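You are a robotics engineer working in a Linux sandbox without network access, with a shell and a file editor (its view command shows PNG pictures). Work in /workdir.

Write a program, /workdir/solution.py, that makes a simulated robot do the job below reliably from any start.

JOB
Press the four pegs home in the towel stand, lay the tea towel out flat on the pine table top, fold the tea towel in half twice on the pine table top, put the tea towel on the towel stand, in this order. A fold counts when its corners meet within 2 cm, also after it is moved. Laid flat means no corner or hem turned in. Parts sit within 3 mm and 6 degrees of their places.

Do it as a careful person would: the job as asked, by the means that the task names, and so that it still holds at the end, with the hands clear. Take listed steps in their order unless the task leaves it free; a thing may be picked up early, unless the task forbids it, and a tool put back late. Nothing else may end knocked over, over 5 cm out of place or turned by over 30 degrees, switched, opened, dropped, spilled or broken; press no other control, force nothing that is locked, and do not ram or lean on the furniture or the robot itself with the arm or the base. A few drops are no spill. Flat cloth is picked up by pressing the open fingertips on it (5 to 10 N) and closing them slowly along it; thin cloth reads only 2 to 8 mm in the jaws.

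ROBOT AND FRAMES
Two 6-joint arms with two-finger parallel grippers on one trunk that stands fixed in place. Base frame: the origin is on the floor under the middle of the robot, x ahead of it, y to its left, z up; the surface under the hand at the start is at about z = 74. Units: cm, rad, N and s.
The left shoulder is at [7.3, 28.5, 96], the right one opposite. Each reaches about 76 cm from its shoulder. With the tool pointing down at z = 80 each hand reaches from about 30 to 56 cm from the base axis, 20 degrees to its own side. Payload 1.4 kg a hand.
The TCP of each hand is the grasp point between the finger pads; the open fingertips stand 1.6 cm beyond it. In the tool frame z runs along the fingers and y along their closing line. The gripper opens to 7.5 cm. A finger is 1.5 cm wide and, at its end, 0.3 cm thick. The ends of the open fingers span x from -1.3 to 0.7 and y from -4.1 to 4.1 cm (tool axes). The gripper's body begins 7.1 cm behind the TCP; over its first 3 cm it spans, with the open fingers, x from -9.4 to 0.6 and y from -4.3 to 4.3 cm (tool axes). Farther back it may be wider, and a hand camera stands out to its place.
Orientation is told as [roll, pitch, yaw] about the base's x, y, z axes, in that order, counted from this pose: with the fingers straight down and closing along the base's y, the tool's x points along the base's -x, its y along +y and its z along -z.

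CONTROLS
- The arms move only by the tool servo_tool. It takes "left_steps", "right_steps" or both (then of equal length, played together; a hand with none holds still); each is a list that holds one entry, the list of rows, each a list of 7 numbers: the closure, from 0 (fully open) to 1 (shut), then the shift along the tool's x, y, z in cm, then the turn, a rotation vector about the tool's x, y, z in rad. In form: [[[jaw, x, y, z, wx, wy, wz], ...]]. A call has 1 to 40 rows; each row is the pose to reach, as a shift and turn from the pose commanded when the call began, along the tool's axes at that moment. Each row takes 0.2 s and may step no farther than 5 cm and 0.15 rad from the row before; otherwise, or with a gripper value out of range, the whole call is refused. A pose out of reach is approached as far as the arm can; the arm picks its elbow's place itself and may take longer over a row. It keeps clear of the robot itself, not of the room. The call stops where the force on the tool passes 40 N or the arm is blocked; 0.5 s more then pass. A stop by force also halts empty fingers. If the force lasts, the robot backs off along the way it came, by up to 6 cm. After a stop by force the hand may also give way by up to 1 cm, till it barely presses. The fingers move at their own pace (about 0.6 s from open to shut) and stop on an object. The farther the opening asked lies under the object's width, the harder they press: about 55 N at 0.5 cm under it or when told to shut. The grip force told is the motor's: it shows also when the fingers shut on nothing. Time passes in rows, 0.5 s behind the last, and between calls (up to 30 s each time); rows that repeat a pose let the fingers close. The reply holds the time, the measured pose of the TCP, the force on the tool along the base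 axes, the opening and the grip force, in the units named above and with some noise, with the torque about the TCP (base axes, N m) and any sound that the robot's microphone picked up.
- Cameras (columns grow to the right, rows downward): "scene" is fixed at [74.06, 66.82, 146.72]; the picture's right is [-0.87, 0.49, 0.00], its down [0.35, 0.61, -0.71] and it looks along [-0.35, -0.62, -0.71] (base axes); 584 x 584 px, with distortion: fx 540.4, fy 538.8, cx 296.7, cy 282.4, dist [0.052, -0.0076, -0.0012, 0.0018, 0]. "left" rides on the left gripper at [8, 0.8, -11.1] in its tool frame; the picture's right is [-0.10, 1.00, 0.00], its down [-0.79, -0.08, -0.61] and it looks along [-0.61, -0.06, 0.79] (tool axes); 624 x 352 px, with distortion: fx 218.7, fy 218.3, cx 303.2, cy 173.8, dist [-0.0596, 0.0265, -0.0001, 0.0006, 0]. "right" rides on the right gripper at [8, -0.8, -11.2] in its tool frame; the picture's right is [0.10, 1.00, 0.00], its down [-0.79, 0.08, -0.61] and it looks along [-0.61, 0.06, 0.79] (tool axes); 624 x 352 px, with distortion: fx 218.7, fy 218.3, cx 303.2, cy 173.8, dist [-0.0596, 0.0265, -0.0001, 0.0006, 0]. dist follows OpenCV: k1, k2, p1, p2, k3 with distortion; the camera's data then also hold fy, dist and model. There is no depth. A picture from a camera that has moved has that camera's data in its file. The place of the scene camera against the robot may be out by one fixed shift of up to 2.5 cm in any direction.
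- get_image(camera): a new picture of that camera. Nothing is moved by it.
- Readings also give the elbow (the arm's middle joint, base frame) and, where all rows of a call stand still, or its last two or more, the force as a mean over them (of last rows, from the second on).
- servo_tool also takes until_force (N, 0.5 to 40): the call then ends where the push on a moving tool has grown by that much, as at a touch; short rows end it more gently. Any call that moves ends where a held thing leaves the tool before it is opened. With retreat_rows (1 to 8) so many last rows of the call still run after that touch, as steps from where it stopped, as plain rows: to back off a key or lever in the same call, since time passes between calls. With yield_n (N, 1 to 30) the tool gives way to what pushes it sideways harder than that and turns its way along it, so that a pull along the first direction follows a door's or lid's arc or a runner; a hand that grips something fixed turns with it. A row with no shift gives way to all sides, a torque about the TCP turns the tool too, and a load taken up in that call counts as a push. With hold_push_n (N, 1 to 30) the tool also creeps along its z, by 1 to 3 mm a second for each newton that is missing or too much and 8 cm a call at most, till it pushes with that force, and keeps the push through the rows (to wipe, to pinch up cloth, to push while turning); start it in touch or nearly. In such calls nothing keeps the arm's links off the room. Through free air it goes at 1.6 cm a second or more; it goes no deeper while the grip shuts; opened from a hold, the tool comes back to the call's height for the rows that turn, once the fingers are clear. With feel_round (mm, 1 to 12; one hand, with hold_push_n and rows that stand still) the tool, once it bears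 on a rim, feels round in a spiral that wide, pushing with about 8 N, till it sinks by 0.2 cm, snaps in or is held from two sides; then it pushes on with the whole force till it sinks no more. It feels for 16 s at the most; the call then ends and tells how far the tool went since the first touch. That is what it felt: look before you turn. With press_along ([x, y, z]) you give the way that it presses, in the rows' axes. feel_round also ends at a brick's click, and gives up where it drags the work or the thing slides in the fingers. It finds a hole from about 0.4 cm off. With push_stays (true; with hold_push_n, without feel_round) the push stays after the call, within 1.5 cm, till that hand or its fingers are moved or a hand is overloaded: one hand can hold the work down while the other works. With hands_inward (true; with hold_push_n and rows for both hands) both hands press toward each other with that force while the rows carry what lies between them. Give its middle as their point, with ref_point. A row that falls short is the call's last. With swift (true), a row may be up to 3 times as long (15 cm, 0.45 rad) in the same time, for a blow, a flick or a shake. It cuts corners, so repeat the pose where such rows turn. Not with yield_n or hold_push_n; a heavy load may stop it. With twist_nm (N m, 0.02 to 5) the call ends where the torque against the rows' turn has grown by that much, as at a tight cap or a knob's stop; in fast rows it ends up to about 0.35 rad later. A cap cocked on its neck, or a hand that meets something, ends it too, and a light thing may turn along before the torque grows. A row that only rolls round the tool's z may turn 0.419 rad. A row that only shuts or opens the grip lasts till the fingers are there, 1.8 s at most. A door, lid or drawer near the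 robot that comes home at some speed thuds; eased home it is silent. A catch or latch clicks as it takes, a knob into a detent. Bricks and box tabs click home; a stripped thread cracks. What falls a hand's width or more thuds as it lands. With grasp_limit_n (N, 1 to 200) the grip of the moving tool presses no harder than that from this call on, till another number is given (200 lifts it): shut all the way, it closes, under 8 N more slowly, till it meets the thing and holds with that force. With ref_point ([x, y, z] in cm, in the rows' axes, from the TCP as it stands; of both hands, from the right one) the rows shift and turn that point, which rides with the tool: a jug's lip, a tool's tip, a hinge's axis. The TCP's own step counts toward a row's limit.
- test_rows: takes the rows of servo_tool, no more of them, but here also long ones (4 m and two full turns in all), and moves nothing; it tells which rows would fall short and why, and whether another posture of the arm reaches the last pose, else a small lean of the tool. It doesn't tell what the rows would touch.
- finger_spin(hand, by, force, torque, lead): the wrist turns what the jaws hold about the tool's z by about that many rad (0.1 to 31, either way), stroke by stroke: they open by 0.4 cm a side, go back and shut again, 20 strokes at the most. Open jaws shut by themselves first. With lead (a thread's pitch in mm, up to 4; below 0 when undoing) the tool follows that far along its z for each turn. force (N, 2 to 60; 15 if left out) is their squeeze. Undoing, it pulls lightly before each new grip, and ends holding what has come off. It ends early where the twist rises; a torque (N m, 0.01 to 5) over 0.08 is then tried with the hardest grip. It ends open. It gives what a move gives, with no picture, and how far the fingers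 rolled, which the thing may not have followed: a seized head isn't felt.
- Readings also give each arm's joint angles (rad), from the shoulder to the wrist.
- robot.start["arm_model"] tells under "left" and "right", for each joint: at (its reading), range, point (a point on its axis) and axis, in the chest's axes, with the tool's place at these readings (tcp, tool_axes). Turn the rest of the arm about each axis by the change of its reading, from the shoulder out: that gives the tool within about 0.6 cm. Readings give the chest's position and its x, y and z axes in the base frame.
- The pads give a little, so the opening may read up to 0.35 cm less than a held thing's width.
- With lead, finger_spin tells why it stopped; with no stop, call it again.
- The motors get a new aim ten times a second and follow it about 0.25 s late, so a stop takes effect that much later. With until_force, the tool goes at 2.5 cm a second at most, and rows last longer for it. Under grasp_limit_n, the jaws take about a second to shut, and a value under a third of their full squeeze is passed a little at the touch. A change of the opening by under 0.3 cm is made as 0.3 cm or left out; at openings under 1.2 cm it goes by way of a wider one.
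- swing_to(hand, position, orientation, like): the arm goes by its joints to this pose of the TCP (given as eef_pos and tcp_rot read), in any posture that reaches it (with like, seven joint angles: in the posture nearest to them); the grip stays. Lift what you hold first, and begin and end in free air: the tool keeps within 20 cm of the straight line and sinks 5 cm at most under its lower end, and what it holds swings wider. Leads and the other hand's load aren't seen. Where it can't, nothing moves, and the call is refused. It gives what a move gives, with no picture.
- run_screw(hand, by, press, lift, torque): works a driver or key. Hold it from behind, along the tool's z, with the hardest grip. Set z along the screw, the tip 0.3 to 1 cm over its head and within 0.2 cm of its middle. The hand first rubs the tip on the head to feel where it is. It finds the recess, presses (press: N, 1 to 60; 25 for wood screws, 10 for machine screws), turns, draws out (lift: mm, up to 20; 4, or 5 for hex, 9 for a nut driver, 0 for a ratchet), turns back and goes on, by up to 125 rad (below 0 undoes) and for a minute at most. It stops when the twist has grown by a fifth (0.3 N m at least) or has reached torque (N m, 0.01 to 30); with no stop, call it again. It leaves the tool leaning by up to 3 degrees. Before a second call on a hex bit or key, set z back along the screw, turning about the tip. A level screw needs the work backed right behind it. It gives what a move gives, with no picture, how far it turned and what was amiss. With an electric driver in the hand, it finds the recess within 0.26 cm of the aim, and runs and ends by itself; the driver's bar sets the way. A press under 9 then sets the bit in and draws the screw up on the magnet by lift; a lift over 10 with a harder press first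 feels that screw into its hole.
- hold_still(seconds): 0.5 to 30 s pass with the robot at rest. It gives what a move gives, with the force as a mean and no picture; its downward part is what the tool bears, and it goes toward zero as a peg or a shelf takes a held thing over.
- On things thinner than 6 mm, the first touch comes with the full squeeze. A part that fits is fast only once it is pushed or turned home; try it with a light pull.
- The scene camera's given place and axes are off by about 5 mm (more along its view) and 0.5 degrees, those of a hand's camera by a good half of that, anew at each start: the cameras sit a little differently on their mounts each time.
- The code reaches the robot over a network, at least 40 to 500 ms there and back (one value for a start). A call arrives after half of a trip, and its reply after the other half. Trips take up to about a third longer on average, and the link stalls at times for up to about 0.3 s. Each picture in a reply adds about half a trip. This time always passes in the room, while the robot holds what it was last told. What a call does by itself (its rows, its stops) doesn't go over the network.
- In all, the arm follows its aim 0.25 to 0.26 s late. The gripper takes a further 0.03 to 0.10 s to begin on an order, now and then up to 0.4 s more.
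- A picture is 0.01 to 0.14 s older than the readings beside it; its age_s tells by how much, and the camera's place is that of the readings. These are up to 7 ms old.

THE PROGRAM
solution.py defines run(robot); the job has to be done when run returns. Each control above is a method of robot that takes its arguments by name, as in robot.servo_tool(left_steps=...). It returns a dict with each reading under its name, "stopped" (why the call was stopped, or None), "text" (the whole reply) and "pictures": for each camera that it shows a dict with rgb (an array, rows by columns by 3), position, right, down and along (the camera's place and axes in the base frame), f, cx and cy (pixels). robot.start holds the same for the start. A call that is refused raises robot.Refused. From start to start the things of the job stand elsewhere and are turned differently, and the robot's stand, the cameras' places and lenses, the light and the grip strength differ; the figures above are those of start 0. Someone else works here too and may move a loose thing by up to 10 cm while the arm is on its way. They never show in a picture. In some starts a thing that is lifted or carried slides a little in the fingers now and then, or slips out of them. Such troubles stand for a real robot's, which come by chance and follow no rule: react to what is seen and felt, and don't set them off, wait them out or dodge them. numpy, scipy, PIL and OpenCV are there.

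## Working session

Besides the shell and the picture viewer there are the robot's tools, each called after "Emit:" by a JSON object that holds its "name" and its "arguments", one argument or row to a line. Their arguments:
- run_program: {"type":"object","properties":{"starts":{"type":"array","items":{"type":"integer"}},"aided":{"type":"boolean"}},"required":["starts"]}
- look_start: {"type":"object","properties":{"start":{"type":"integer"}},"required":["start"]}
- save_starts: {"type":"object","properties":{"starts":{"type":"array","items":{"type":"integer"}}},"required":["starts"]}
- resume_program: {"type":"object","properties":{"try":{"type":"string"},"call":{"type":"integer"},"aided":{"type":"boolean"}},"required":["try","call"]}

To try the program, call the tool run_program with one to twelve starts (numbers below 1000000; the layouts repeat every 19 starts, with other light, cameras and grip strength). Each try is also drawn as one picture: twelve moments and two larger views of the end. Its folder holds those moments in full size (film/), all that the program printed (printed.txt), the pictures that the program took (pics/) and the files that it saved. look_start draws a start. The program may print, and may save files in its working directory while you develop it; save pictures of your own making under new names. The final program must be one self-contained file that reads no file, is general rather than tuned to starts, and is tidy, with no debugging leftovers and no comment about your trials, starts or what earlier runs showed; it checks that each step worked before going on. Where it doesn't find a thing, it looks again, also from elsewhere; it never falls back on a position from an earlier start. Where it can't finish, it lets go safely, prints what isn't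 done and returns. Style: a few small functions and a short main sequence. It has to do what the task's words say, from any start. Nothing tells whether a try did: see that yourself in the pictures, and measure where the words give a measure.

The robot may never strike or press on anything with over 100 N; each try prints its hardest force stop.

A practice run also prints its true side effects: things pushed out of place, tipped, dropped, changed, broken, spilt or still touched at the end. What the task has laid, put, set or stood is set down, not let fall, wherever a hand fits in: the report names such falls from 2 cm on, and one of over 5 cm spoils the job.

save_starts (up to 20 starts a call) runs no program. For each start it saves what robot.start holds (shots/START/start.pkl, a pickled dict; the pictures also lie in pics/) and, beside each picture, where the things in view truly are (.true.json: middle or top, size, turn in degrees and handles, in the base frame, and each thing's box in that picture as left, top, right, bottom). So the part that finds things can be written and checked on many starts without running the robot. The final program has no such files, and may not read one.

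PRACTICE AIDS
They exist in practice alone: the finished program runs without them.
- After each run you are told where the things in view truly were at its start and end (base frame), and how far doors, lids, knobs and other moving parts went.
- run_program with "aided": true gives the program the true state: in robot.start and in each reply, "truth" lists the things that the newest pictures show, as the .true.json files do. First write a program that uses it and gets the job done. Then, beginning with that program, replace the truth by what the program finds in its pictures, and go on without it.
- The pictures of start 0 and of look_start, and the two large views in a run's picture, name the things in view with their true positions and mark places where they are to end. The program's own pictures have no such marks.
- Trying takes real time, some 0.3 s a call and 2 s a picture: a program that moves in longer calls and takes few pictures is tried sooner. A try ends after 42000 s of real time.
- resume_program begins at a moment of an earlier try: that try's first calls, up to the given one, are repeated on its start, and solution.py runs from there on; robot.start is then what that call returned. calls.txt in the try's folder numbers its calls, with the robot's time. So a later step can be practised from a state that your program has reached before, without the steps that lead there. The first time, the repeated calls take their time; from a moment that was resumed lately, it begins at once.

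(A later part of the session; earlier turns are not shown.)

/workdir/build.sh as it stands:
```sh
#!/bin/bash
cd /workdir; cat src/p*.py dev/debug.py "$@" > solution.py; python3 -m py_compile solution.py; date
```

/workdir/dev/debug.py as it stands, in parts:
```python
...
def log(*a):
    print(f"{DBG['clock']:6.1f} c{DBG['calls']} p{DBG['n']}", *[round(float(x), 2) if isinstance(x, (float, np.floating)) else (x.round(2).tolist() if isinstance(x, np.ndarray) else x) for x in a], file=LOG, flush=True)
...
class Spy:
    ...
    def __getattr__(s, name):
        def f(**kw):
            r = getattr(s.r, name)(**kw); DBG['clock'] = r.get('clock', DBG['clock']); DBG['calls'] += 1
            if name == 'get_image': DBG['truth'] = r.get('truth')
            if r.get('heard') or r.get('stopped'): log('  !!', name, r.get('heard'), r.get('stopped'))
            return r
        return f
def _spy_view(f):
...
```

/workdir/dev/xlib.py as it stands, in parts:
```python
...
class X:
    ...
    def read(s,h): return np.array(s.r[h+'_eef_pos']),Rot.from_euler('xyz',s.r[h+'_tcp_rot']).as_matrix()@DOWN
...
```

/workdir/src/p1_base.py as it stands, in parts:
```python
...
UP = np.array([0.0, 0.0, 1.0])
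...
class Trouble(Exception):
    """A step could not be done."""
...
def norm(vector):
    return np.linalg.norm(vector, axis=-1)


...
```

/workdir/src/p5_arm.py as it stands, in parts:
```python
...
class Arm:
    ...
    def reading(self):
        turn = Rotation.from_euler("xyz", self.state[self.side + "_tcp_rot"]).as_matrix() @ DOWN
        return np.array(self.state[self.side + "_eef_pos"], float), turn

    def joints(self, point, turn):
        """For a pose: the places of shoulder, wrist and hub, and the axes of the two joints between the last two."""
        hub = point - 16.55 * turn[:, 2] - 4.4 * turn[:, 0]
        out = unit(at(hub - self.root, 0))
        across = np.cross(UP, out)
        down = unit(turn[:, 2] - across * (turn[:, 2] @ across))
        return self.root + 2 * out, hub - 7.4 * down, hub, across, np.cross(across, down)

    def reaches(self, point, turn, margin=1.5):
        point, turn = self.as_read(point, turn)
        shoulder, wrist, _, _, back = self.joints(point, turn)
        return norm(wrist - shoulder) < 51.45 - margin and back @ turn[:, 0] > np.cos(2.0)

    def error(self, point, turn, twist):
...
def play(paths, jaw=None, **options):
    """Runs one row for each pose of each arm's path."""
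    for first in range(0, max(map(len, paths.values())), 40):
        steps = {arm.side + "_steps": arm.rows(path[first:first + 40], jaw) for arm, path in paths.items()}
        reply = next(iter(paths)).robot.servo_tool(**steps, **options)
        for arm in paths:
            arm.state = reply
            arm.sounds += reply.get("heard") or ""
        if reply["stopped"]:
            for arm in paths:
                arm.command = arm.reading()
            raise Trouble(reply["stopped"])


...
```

Emit:
{"name": "run_program", "arguments": {
  "starts": [0],
  "aided": true
}}

```text
start 0: the program ran to its end; ended at 4 s after 3 calls; force stops 0; side effects: none; picture: runs/018_start0/film.png
truly, at the start (base frame, cm): towel stand middle [47.8, 27.0, 74.8], turned -93.0 degrees; pine peg middle [35.9, -19.9, 77.4], turned -88.0 degrees; pine peg middle [36.2, -25.0, 77.4], turned -88.0 degrees; pine peg middle [36.4, -30.2, 77.4], turned -88.0 degrees; pine peg middle [36.6, -35.4, 77.4], turned -88.0 degrees; tea towel middle [58.4, -30.1, 75.2], its own corners [[44.1, -16.2, 74.1], [46.0, -40.5, 74.1], [71.2, -42.8, 74.1], [70.9, -19.5, 74.1]], 48% lying open; pine table top top [69.5, 40.0, 74.0], turned -90.0 degrees; towel stand top [47.8, 27.0, 75.7], turned -93.0 degrees; peg tray middle [36.3, -27.6, 74.6], turned -88.0 degrees
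truly, at the end (base frame, cm): towel stand middle [47.8, 27.0, 74.8], turned -93.0 degrees; pine peg middle [35.9, -19.9, 77.4], turned -88.0 degrees; pine peg middle [36.2, -25.0, 77.4], turned -88.0 degrees; pine peg middle [36.4, -30.2, 77.4], turned -88.0 degrees; pine peg middle [36.6, -35.4, 77.4], turned -88.0 degrees; tea towel middle [58.4, -30.1, 75.2], its own corners [[44.1, -16.2, 74.1], [46.0, -40.5, 74.1], [71.2, -42.8, 74.1], [70.9, -19.5, 74.1]], 48% lying open; pine table top top [69.5, 40.0, 74.0], turned -90.0 degrees; towel stand top [47.8, 27.0, 75.7], turned -93.0 degrees; peg tray middle [36.3, -27.6, 74.6], turned -88.0 degrees
clock: 1.4
left_eef_pos: [27.34, 1.58, 96.01]
left_tcp_rot: [-0.002, -0.009, -0.004]
left_wrist_force: [-0.6, 0.0, 0.0]
left_wrist_torque: [0.0, -0.01, 0.01]
left_gripper_width: 7.5
left_finger_force: 0.0
left_joint angles: [0.838, 0.428, 0.0, 1.381, 1.326, 1.576, 0.834]
left_elbow: [14.71, 20.39, 119.99]
right_eef_pos: [40.68, -27.84, 92.02]
right_tcp_rot: [0.006, 0.075, 0.059]
right_wrist_force: [-1.9, 0.6, -1.0]
right_wrist_torque: [-0.01, 0.04, -0.05]
right_gripper_width: 7.5
right_finger_force: 0.0
right_joint angles: [0.059, 0.552, 0.0, 1.37, 1.293, 1.566, 0.0]
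right_elbow: [21.79, -29.0, 118.49]
right joints allow a turn about the tool's z of: [2.094, -2.094]
chest position: [-0.0, -0.01, 96.0]
chest axes: [[1.0, 0.0, 0.0], [0.0, 1.0, 0.0], [0.0, 0.0, 1.0]]
['right hand out of reach, approached as far as the arm can']
clock: 2.5
left_eef_pos: [27.35, 1.58, 96.01]
left_tcp_rot: [-0.002, -0.009, -0.004]
left_wrist_force: [-1.1, 0.5, -0.9]
left_wrist_torque: [0.0, -0.01, 0.0]
left_gripper_width: 7.5
left_finger_force: 0.0
left_joint angles: [0.836, 0.429, 0.0, 1.381, 1.326, 1.576, 0.834]
left_elbow: [14.71, 20.39, 119.99]
right_eef_pos: [41.33, -27.91, 95.12]
right_tcp_rot: [0.003, 0.147, 0.057]
right_wrist_force: [-11.0, 0.8, -3.9]
right_wrist_torque: [-0.07, -0.06, -0.05]
right_gripper_width: 7.5
right_finger_force: 0.0
right_joint angles: [0.058, 0.654, 0.0, 1.105, 1.529, 1.567, -0.002]
right_elbow: [24.0, -29.01, 116.89]
right hand out of reach, approached as far as the arm can: row 1 (row 1: joint 4 at its end (1 is at the shoulder); short by 0.4 cm and 0.017 rad)
right joints allow a turn about the tool's z of: [2.094, -2.094]
chest position: [-0.0, -0.01, 96.0]
chest axes: [[1.0, 0.0, 0.0], [0.0, 1.0, 0.0], [0.0, 0.0, 1.0]]
clock: 3.4
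left_eef_pos: [27.34, 1.57, 96.01]
left_tcp_rot: [-0.002, -0.009, -0.004]
left_wrist_force: [0.0, 0.0, -0.4]
left_wrist_torque: [0.04, 0.0, 0.01]
left_gripper_width: 7.5
left_finger_force: 0.1
left_joint angles: [0.838, 0.428, 0.0, 1.381, 1.326, 1.576, 0.834]
left_elbow: [14.71, 20.39, 119.99]
right_eef_pos: [42.48, -27.86, 95.12]
right_tcp_rot: [0.002, 0.122, 0.058]
right_wrist_force: [-2.2, 0.7, -0.5]
right_wrist_torque: [0.01, -0.02, -0.07]
right_gripper_width: 7.5
right_finger_for
real s 2
```

```bash
cd /workdir && python3 - <<'EOF'
s=open('src/p5_arm.py').read()
s=s.replace('''        shoulder, wrist, _, _, back = self.joints(point, turn)
        return norm(wrist - shoulder) < 51.45 - margin and back @ turn[:, 0] > np.cos(2.0)
''','''        shoulder, wrist, hub, across, back = self.joints(point, turn)
        span, out = min(norm(wrist - shoulder), 51.5), np.cross(across, UP)
        forearm = np.arctan2((wrist - shoulder)[2], (wrist - shoulder) @ out) - np.arccos((span - 62 / span) / 50.4)
        pitch = np.arctan2((hub - wrist) @ out, (wrist - hub)[2])
        return span < 51.45 - margin and forearm - pitch < 0.17 and back @ turn[:, 0] > np.cos(2.0)
''')
s=s.replace('''        if reply["stopped"]:
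            for arm in paths:
                arm.command = arm.reading()
            raise Trouble(reply["stopped"])''','''        stopped = reply["stopped"] or next((key for key in reply if "out of reach" in key), None)
        if stopped:
            for arm in paths:
                arm.command = arm.reading()
            raise Trouble(stopped)''')
open('src/p5_arm.py','w').write(s)
s=open('dev/debug.py').read()
s=s.replace("            return r\n        return f","            for k in r:\n                if 'out of reach' in k: log('  !!', k, r[k])\n            return r\n        return f")
open('dev/debug.py','w').write(s)
EOF
./build.sh
```

```text
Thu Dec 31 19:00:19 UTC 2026
```

Emit:
{"name": "run_program", "arguments": {
  "starts": [0,2,7,8,9,10,11,12],
  "aided": true
}}

```text
start 0: the program ran to its end; ended at 247 s after 180 calls; force stops 0; side effects: none; picture: runs/019_start0/film.png
truly, at the start (base frame, cm): towel stand middle [47.8, 27.0, 74.8], turned -93.0 degrees; pine peg middle [35.9, -19.9, 77.4], turned -88.0 degrees; pine peg middle [36.2, -25.0, 77.4], turned -88.0 degrees; pine peg middle [36.4, -30.2, 77.4], turned -88.0 degrees; pine peg middle [36.6, -35.4, 77.4], turned -88.0 degrees; tea towel middle [58.4, -30.1, 75.2], its own corners [[44.1, -16.2, 74.1], [46.0, -40.5, 74.1], [71.2, -42.8, 74.1], [70.9, -19.5, 74.1]], 48% lying open; pine table top top [69.5, 40.0, 74.0], turned -90.0 degrees; towel stand top [47.8, 27.0, 75.7], turned -93.0 degrees; peg tray middle [36.3, -27.6, 74.6], turned -88.0 degrees
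truly, at the end (base frame, cm): towel stand middle [47.9, 27.0, 74.8], turned -94.0 degrees; pine peg middle [59.3, 14.1, 77.5], turned -38.0 degrees; pine peg middle [34.9, 15.6, 77.5], turned -42.0 degrees; pine peg middle [60.8, 38.5, 77.5], turned 0.0 degrees; pine peg middle [36.4, 40.0, 77.5], turned 28.0 degrees; tea towel middle [58.4, -30.1, 75.2], its own corners [[44.1, -16.2, 74.1], [46.0, -40.5, 74.1], [71.2, -42.8, 74.1], [70.9, -19.5, 74.1]], 48% lying open; pine table top top [69.5, 40.0, 74.0], turned -90.0 degrees; towel stand top [47.9, 27.0, 75.7], turned -94.0 degrees; peg tray middle [36.3, -27.7, 74.6], turned -88.0 degrees
real s 305

start 2: the program ran to its end; ended at 260 s after 182 calls; force stops 0; side effects: none; picture: runs/019_start2/film.png
truly, at the start (base frame, cm): towel stand middle [49.7, 41.4, 74.8], turned -82.0 degrees; pine peg middle [37.3, -19.6, 77.4], turned -95.0 degrees; pine peg middle [36.9, -24.8, 77.4], turned -95.0 degrees; pine peg middle [36.5, -30.0, 77.4], turned -95.0 degrees; pine peg middle [36.0, -35.2, 77.4], turned -95.0 degrees; tea towel middle [58.4, -30.1, 75.2], its own corners [[44.1, -16.2, 74.1], [46.0, -40.5, 74.1], [71.2, -42.8, 74.1], [70.9, -19.5, 74.1]], 48% lying open; pine table top top [69.5, 40.0, 74.0], turned -90.0 degrees; towel stand top [49.7, 41.4, 75.7], turned -82.0 degrees; peg tray middle [36.7, -27.4, 74.6], turned -95.0 degrees
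truly, at the end (base frame, cm): towel stand middle [49.7, 41.4, 74.8], turned -82.0 degrees; pine peg middle [35.9, 51.8, 77.5], turned 7.0 degrees; pine peg middle [63.4, 30.9, 77.5], turned -20.0 degrees; pine peg middle [60.1, 55.1, 77.5], turned 10.0 degrees; pine peg middle [39.2, 27.7, 77.5], turned -7.0 degrees; tea towel middle [58.4, -30.1, 75.2], its own corners [[44.1, -16.2, 74.1], [46.0, -40.5, 74.1], [71.2, -42.8, 74.1], [70.9, -19.5, 74.1]], 48% lying open; pine table top top [69.5, 40.0, 74.0], turned -90.0 degrees; towel stand top [49.7, 41.4, 75.7], turned -82.0 degrees; peg tray middle [36.7, -27.4, 74.6], turned -95.0 degrees
real s 308

start 7: the program ran to its end; ended at 137 s after 95 calls; force stops 1, the hardest at 40 N; side effects: ts peg2 is still touched; picture: runs/019_start7/film.png
truly, at the start (base frame, cm): towel stand middle [48.9, 41.0, 74.8], turned -74.0 degrees; pine peg middle [37.4, -23.5, 77.4], turned -94.0 degrees; pine peg middle [37.1, -28.7, 77.4], turned -94.0 degrees; pine peg middle [36.8, -33.9, 77.4], turned -94.0 degrees; pine peg middle [36.5, -39.1, 77.4], turned -94.0 degrees; tea towel middle [58.4, -30.1, 75.2], its own corners [[44.1, -16.2, 74.1], [46.0, -40.5, 74.1], [71.2, -42.8, 74.1], [70.9, -19.5, 74.1]], 48% lying open; pine table top top [69.5, 40.0, 74.0], turned -90.0 degrees; towel stand top [48.9, 41.0, 75.7], turned -74.0 degrees; peg tray middle [37.0, -31.3, 74.6], turned -94.0 degrees
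truly, at the end (base frame, cm): towel stand middle [48.8, 41.0, 74.8], turned -74.0 degrees; pine peg middle [37.4, -23.5, 77.4], turned -94.0 degrees; pine peg middle [63.9, 32.6, 77.5], turned -12.0 degrees; pine peg middle [57.3, 56.0, 77.5], turned 23.0 degrees; pine peg middle [36.5, -39.1, 77.4], turned -94.0 degrees; tea towel middle [58.4, -30.1, 75.2], its own corners [[44.1, -16.2, 74.1], [46.0, -40.5, 74.1], [71.2, -42.8, 74.1], [70.9, -19.5, 74.1]], 48% lying open; pine table top top [69.5, 40.0, 74.0], turned -90.0 degrees; towel stand top [48.8, 41.0, 75.7], turned -74.0 degrees; peg tray middle [37.0, -31.3, 74.6], turned -94.0 degrees
<run_path>.Trouble: stopped in row 8 (left hand): the force on the tool passed its limit at 40 N (the readings are from after the stop); the commanded
real s 171

start 8: the program ran to its end; ended at 223 s after 182 calls; force stops 0; side effects: none; picture: runs/019_start8/film.png
truly, at the start (base frame, cm): towel stand middle [50.2, 30.3, 74.8], turned -72.0 degrees; pine peg middle [37.4, -20.1, 77.4], turned -91.0 degrees; pine peg middle [37.3, -25.3, 77.4], turned -91.0 degrees; pine peg middle [37.3, -30.5, 77.4], turned -91.0 degrees; pine peg middle [37.2, -35.7, 77.4], turned -91.0 degrees; tea towel middle [58.4, -30.1, 75.2], its own corners [[44.1, -16.2, 74.1], [46.0, -40.5, 74.1], [71.2, -42.8, 74.1], [70.9, -19.5, 74.1]], 48% lying open; pine table top top [69.5, 40.0, 74.0], turned -90.0 degrees; towel stand top [50.2, 30.3, 75.7], turned -72.0 degrees; peg tray middle [37.3, -27.9, 74.6], turned -91.0 degrees
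truly, at the end (base frame, cm): towel stand middle [50.0, 30.3, 74.8], turned -72.0 degrees; pine peg middle [57.9, 45.6, 77.5], turned -9.0 degrees; pine peg middle [65.3, 22.3, 77.5], turned -23.0 degrees; pine peg middle [42.0, 15.0, 77.5], turned -33.0 degrees; pine peg middle [34.6, 38.2, 77.5], turned 21.0 degrees; tea towel middle [58.4, -30.1, 75.2], its own corners [[44.1, -16.2, 74.1], [46.0, -40.5, 74.1], [71.2, -42.8, 74.1], [70.9, -19.5, 74.1]], 48% lying open; pine table top top [69.5, 40.0, 74.0], turned -90.0 degrees; towel stand top [50.0, 30.3, 75.7], turned -72.0 degrees; peg tray middle [37.3, -27.9, 74.6], turned -91.0 degrees
real s 283

start 9: the program ran to its end; ended at 232 s after 182 calls; force stops 0; side effects: none; picture: runs/019_start9/film.png
truly, at the start (base frame, cm): towel stand middle [50.0, 35.6, 74.8], turned -95.0 degrees; pine peg middle [37.8, -24.1, 77.4], turned -89.0 degrees; pine peg middle [37.9, -29.3, 77.4], turned -89.0 degrees; pine peg middle [38.0, -34.5, 77.4], turned -89.0 degrees; pine peg middle [38.1, -39.7, 77.4], turned -89.0 degrees; tea towel middle [58.4, -30.1, 75.2], its own corners [[44.1, -16.2, 74.1], [46.0, -40.5, 74.1], [71.2, -42.8, 74.1], [70.9, -19.5, 74.1]], 48% lying open; pine table top top [69.5, 40.0, 74.0], turned -90.0 degrees; towel stand top [50.0, 35.6, 75.7], turned -95.0 degrees; peg tray middle [37.9, -31.9, 74.6], turned -89.0 degrees
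truly, at the end (base frame, cm): towel stand middle [50.0, 35.6, 74.8], turned -95.0 degrees; pine peg middle [61.0, 22.3, 77.5], turned -25.0 degrees; pine peg middle [63.2, 46.6, 77.5], turned 6.0 degrees; pine peg middle [36.7, 24.5, 77.5], turned 3.0 degrees; pine peg middle [38.9, 48.9, 77.5], turned 43.0 degrees; tea towel middle [58.4, -30.1, 75.2], its own corners [[44.1, -16.2, 74.1], [46.0, -40.5, 74.1], [71.2, -42.8, 74.1], [70.9, -19.5, 74.1]], 48% lying open; pine table top top [69.5, 40.0, 74.0], turned -90.0 degrees; towel stand top [50.0, 35.6, 75.7], turned -95.0 degrees; peg tray middle [37.9, -32.0, 74.6], turned -89.0 degrees
real s 297

start 10: the program ran to its end; ended at 217 s after 182 calls; force stops 0; side effects: none; picture: runs/019_start10/film.png
truly, at the start (base frame, cm): towel stand middle [51.4, 29.5, 74.8], turned -75.0 degrees; pine peg middle [36.8, -19.6, 77.4], turned -87.0 degrees; pine peg middle [37.1, -24.8, 77.4], turned -87.0 degrees; pine peg middle [37.3, -30.0, 77.4], turned -87.0 degrees; pine peg middle [37.6, -35.2, 77.4], turned -87.0 degrees; tea towel middle [58.4, -30.1, 75.2], its own corners [[44.1, -16.2, 74.1], [46.0, -40.5, 74.1], [71.2, -42.8, 74.1], [70.9, -19.5, 74.1]], 48% lying open; pine table top top [69.5, 40.0, 74.0], turned -90.0 degrees; towel stand top [51.4, 29.5, 75.7], turned -75.0 degrees; peg tray middle [37.2, -27.4, 74.6], turned -87.0 degrees
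truly, at the end (base frame, cm): towel stand middle [51.3, 29.5, 74.8], turned -75.0 degrees; pine peg middle [59.9, 44.5, 77.5], turned 0.0 degrees; pine peg middle [66.2, 20.9, 77.5], turned -24.0 degrees; pine peg middle [42.6, 14.6, 77.5], turned -33.0 degrees; pine peg middle [36.3, 38.2, 77.5], turned 26.0 degrees; tea towel middle [58.4, -30.1, 75.2], its own corners [[44.1, -16.2, 74.1], [46.0, -40.5, 74.1], [71.2, -42.8, 74.1], [70.9, -19.5, 74.1]], 48% lying open; pine table top top [69.5, 40.0, 74.0], turned -90.0 degrees; towel stand top [51.3, 29.5, 75.7], turned -75.0 degrees; peg tray middle [37.2, -27.4, 74.6], turned -87.0 degrees
real s 280

start 11: the program ran to its end; ended at 285 s after 182 calls; force stops 0; side effects: none; picture: runs/019_start11/film.png
truly, at the start (base frame, cm): towel stand middle [51.5, 37.4, 74.8], turned -100.0 degrees; pine peg middle [36.8, -21.0, 77.4], turned -94.0 degrees; pine peg middle [36.4, -26.2, 77.4], turned -94.0 degrees; pine peg middle [36.1, -31.4, 77.4], turned -94.0 degrees; pine peg middle [35.8, -36.5, 77.4], turned -94.0 degrees; tea towel middle [58.4, -30.1, 75.2], its own corners [[44.1, -16.2, 74.1], [46.0, -40.5, 74.1], [71.2, -42.8, 74.1], [70.9, -19.5, 74.1]], 48% lying open; pine table top top [69.5, 40.0, 74.0], turned -90.0 degrees; towel stand top [51.5, 37.4, 75.7], turned -100.0 degrees; peg tray middle [36.3, -28.8, 74.6], turned -94.0 degrees
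truly, at the end (base frame, cm): towel stand middle [51.4, 37.3, 74.8], turned -101.0 degrees; pine peg middle [41.7, 51.6, 77.5], turned 9.0 degrees; pine peg middle [65.7, 47.0, 77.5], turned -6.0 degrees; pine peg middle [61.1, 23.0, 77.5], turned -16.0 degrees; pine peg middle [37.1, 27.6, 77.5], turned 1.0 degrees; tea towel middle [58.4, -30.1, 75.2], its own corners [[44.1, -16.2, 74.1], [46.0, -40.5, 74.1], [71.2, -42.8, 74.1], [70.9, -19.5, 74.1]], 48% lying open; pine table top top [69.5, 40.0, 74.0], turned -90.0 degrees; towel stand top [51.4, 37.3, 75.7], turned -101.0 degrees; peg tray middle [36.3, -28.8, 74.6], turned -94.0 degrees
real s 342

start 12: the program ran to its end; ended at 285 s after 186 calls; force stops 0; side effects: none; picture: runs/019_start12/film.png
truly, at the start (base frame, cm): towel stand middle [51.6, 34.6, 74.8], turned -71.0 degrees; pine peg middle [36.3, -24.1, 77.4], turned -87.0 degrees; pine peg middle [36.5, -29.3, 77.4], turned -87.0 degrees; pine peg middle [36.7, -34.5, 77.4], turned -87.0 degrees; pine peg middle [37.0, -39.7, 77.4], turned -87.0 degrees; tea towel middle [58.4, -30.1, 75.2], its own corners [[44.1, -16.2, 74.1], [46.0, -40.5, 74.1], [71.2, -42.8, 74.1], [70.9, -19.5, 74.1]], 48% lying open; pine table top top [69.5, 40.0, 74.0], turned -90.0 degrees; towel stand top [51.6, 34.6, 75.7], turned -71.0 degrees; peg tray middle [36.6, -31.9, 74.6], turned -87.0 degrees
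truly, at the end (base frame, cm): towel stand middle [51.6, 34.6, 74.8], turned -71.0 degrees; pine peg middle [59.3, 50.1, 77.5], turned 4.0 degrees; pine peg middle [67.1, 26.9, 77.6], turned -15.0 degrees; pine peg middle [44.0, 19.1, 77.5], turned -11.0 degrees; pine peg middle [36.1, 42.3, 77.5], turned 35.0 degrees; tea towel middle [58.4, -30.1, 75.2], its own corners [[44.1, -16.2, 74.1], [46.0, -40.5, 74.1], [71.2, -42.8, 74.1], [70.9, -19.5, 74.1]], 48% lying open; pine table top top [69.5, 40.0, 74.0], turned -90.0 degrees; towel stand top [51.6, 34.6, 75.7], turned -71.0 degrees; peg tray middle [36.6, -31.9, 74.6], turned -87.0 degrees
real s 357
```

```bash
cd /workdir && for s in 0 2 7 8 9 10 11 12; do echo -n "$s: "; grep -E 'peck|press [0-9]|!!|DONE' runs/019_start$s/log.txt | awk '{ if ($4=="peck") printf "."; else if ($4=="press") printf " %s:%s", $5, $7; else if ($4=="!!") printf "(%s)", $6; else printf " | " }'; echo; done; for s in 0 2 7 8 9 10 11 12; do grep -E 'held|carried' runs/019_start$s/log.txt | sed -E 's/.*(held|carried).*tilt ([0-9]+) inhand (\[[^]]*\]).*/\2\3/' | tr -d ' ' | tr '\n' ' '; echo; done; grep -h calib runs/019_*/log.txt | cut -c1-200
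```

```text
0: . 13:-0.45(snap) 22:-1.15 | .. 13:-0.78(snap) 22:-1.18 | .. 13:-0.7(snap) 22:-1.14 | . 13:-0.57(snap) 22:-0.99 | 
2: ...(snap) 13:-1.1 | ..(snap) 13:-1.25 | .. 13:-0.92(snap) 22:-1.2 | .. 13:-0.7(snap) 22:-1.14 | 
7: ... 13:-0.75(snap) 22:-1.06 | .. 13:-0.67(snap)
8: ..(snap) 13:-1.12 | .. 13:-0.77(snap) 22:-1.17 | ..(snap) 13:-1.15 | .. 13:-0.72 22:-0.8(snap) 31:-1.25 | 
9: ..(snap) 13:-1.1 | ..(snap) 13:-1.05 | .. 13:-0.74(snap) 22:-1.14 | .. 13:-0.78(snap) 22:-1.18 | 
10: ..(snap) 13:-1.08 | ...(snap) 13:-1.17 | .. 13:-0.69(snap) 22:-1.13 | .. 13:-0.71(snap) 22:-1.16 | 
11: .. 13:-0.76(snap) 22:-1.11 | ..(snap) 13:-1.1 | .. 13:-0.77(snap) 22:-1.24 | .. 13:-0.8(snap) 22:-1.19 | 
12: .. 13:-0.1.(snap) 13:-1.07 | ..(snap) 13:-1.21 | .. 13:-0.96(snap) 22:-1.16 | .. 13:-0.68 22:-0.8(snap) 31:-1.24 | 
1[0.1,-0.2,1.2] 1[0.8,0.4,0.8] 0[0.2,-0.2,1.2] 3[1.0,0.3,0.7] 1[0.2,-0.2,1.2] 1[0.5,0.4,1.0] 1[0.0,-0.1,1.3] 0[0.4,0.3,1.0] 
0[-0.0,0.0,1.4] 1[1.0,-0.0,0.4] 0[-0.0,-0.0,1.4] 1[0.9,0.0,0.5] 0[0.2,-0.0,1.3] 0[0.8,-0.1,0.8] 0[0.1,-0.1,1.4] 1[0.6,0.1,1.2] 
1[-0.1,0.1,1.3] 1[0.3,0.2,0.8] 0[-0.2,0.1,1.3] 1[0.4,0.2,0.9] 
0[-0.0,-0.0,1.2] 0[1.3,0.2,0.3] 0[0.0,0.0,1.4] 1[0.4,0.1,1.0] 1[0.0,-0.1,1.3] 1[0.3,0.2,1.1] 1[0.2,0.0,1.3] 1[0.4,0.3,1.1] 
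1[-0.6,0.1,1.4] 1[0.8,0.3,0.5] 0[-0.3,0.0,1.3] 2[0.9,0.5,1.0] 1[-0.4,0.1,1.4] 1[0.5,0.5,1.1] 1[-0.4,-0.1,1.5] 1[0.4,0.4,1.1] 
1[-0.2,0.0,1.2] 2[1.0,0.4,0.4] 1[-0.0,0.1,1.2] 1[0.9,0.4,0.8] 0[0.1,0.0,1.2] 1[0.4,0.2,1.2] 0[-0.1,0.2,1.4] 1[0.6,0.3,1.0] 
1[-0.7,-0.2,1.4] 1[0.7,0.1,0.7] 0[-0.8,-0.3,1.4] 1[0.4,0.1,1.0] 1[-0.7,-0.2,1.4] 1[0.1,0.1,1.3] 1[-0.8,-0.2,1.5] 1[0.1,0.1,1.2] 
1[-0.3,0.1,1.3] 1[-0.0,0.2,1.1] 1[-0.1,0.1,1.3] 1[-0.2,0.4,1.4] 1[-0.2,0.1,1.3] 1[-0.4,0.4,1.3] 1[-0.4,0.1,1.3] 1[-0.5,0.4,1.2] 
  24.3 c14 p6 calibration [47.95, 27.23, -3.31] [[0.04, -0.32, 0.12], [-1.0, -2.45, 2.97], [0.42, -0.54, -2.44]] [0.77, 0.48, -0.97] 6.76 [4, 4, 4, 4, 2] [47.8, 27.0, 74.8]
  20.0 c14 p6 calibration [51.86, 29.41, 15.08] [[0.03, 0.24, -0.2], [0.26, 3.63, 0.51], [1.71, 1.23, -2.2]] [-0.34, 0.19, -0.4] 7.39 [4, 3, 4, 4, 3] [51.4, 29.5, 74.8]
  25.3 c14 p6 calibration [51.69, 37.25, -10.38] [[0.09, -0.06, -0.09], [-1.71, -2.7, -1.34], [-0.53, 5.72, -1.86]] [1.24, -1.28, -0.17] 5.12 [4, 4, 2, 3, 3] [51.5, 37.4, 74.8]
  24.7 c14 p6 calibration [51.42, 35.05, 18.93] [[-0.22, -0.02, 0.34], [0.33, -3.1, 0.7], [0.34, 2.33, -1.18]] [-0.01, -0.02, -0.34] 6.1 [4, 3, 4, 4, 3] [51.6, 34.6, 74.8]
  24.2 c14 p6 calibration [50.01, 41.83, 8.02] [[0.16, -0.0, -0.01], [-2.04, -1.5, 0.56], [2.08, -1.09, -5.65]] [0.74, -0.22, -0.2] 8.28 [4, 4, 4, 4, 3] [49.7, 41.4, 74.8]
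  23.5 c14 p6 calibration [49.24, 41.28, 16.13] [[0.27, -0.14, 0.42], [-0.01, -1.77, -0.58], [1.19, -2.85, -0.46]] [0.73, 1.08, -0.7] 5.21 [4, 3, 4, 4, 3] [48.9, 41.0, 74.8]
  20.8 c14 p6 calibration [50.16, 30.68, 17.93] [[0.08, 0.16, 0.46], [-1.02, 2.84, 1.76], [1.26, -1.53, -2.0]] [-0.6, 0.74, -0.46] 6.9 [4, 3, 4, 4, 3] [50.2, 30.3, 74.8]
  21.6 c14 p6 calibration [50.64, 35.45, -5.15] [[-0.12, 0.17, -0.27], [0.53, 2.58, -1.02], [0.99, 2.95, -0.11]] [-0.13, -0.29, -0.1] 6.63 [4, 3, 4, 3, 3] [50.0, 35.6, 74.8]
```

```bash
cd /workdir && ls && ls src dev runs | head -120 && wc -l src/*.py dev/*.py && cat build.sh
```

```text
__pycache__
build.sh
dev
pics
runs
shots
solution.py
src
start0
view
dev:
debug.py
dv.py
e1.py
e2.py
fit13.pkl
fit4.pkl
fitb13.pkl
fitb4.pkl
geo.py
kin.py
o13.txt
o4.txt
sh.py
sheet.py
stack.py
t1.py
t10.py
t11.py
t12.py
t13.py
t14.py
t15.py
t16.py
t2.py
t3.py
t4.py
t5.py
t6.py
t7.py
t8.py
t9.py
track.py
x1.py
x2.py
x3.py
x4.py
x5.py
xlib.py

runs:
002_start0
003_start13
003_start4
003_start6
004_start4
005_start4
006_start4
007_start4
008_start4
009_start4
010_start4
011_start13
011_start4
012_start13
012_start4
013_start13
013_start4
014_start13
014_start15
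014_start4
014_start6
015_start0
015_start1
015_start13
015_start15
015_start2
015_start3
015_start4
015_start5
015_start6
015_start7
015_start8
015_start9
016_start1
016_start15
016_start5
016_start8
017_start1
017_start15
017_start2
017_start3
017_start5
017_start6
018_start0
019_start0
019_start10
019_start11
019_start12
019_start2
019_start7
019_start8
019_start9

src:
p1_base.py
p2_view.py
p3_find.py
p5_arm.py
p6_cell.py
p7_pegs.py
p9_main.py
   75 src/p1_base.py
   93 src/p2_view.py
  114 src/p3_find.py
  149 src/p5_arm.py
   84 src/p6_cell.py
  149 src/p7_pegs.py
    6 src/p9_main.py
   48 dev/debug.py
   27 dev/dv.py
   23 dev/e1.py
    6 dev/e2.py
   28 dev/geo.py
   36 dev/kin.py
   15 dev/sh.py
   19 dev/sheet.py
    5 dev/stack.py
   19 dev/t1.py
   21 dev/t10.py
   13 dev/t11.py
   24 dev/t12.py
    8 dev/t13.py
   11 dev/t14.py
   28 dev/t15.py
   47 dev/t16.py
   16 dev/t2.py
   15 dev/t3.py
   12 dev/t4.py
   16 dev/t5.py
   42 dev/t6.py
   18 dev/t7.py
   14 dev/t8.py
    9 dev/t9.py
   75 dev/track.py
   23 dev/x1.py
   15 dev/x2.py
   12 dev/x3.py
   46 dev/x4.py
   12 dev/x5.py
   85 dev/xlib.py
 1458 total
#!/bin/bash
cd /workdir; cat src/p*.py dev/debug.py "$@" > solution.py; python3 -m py_compile solution.py; date
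```

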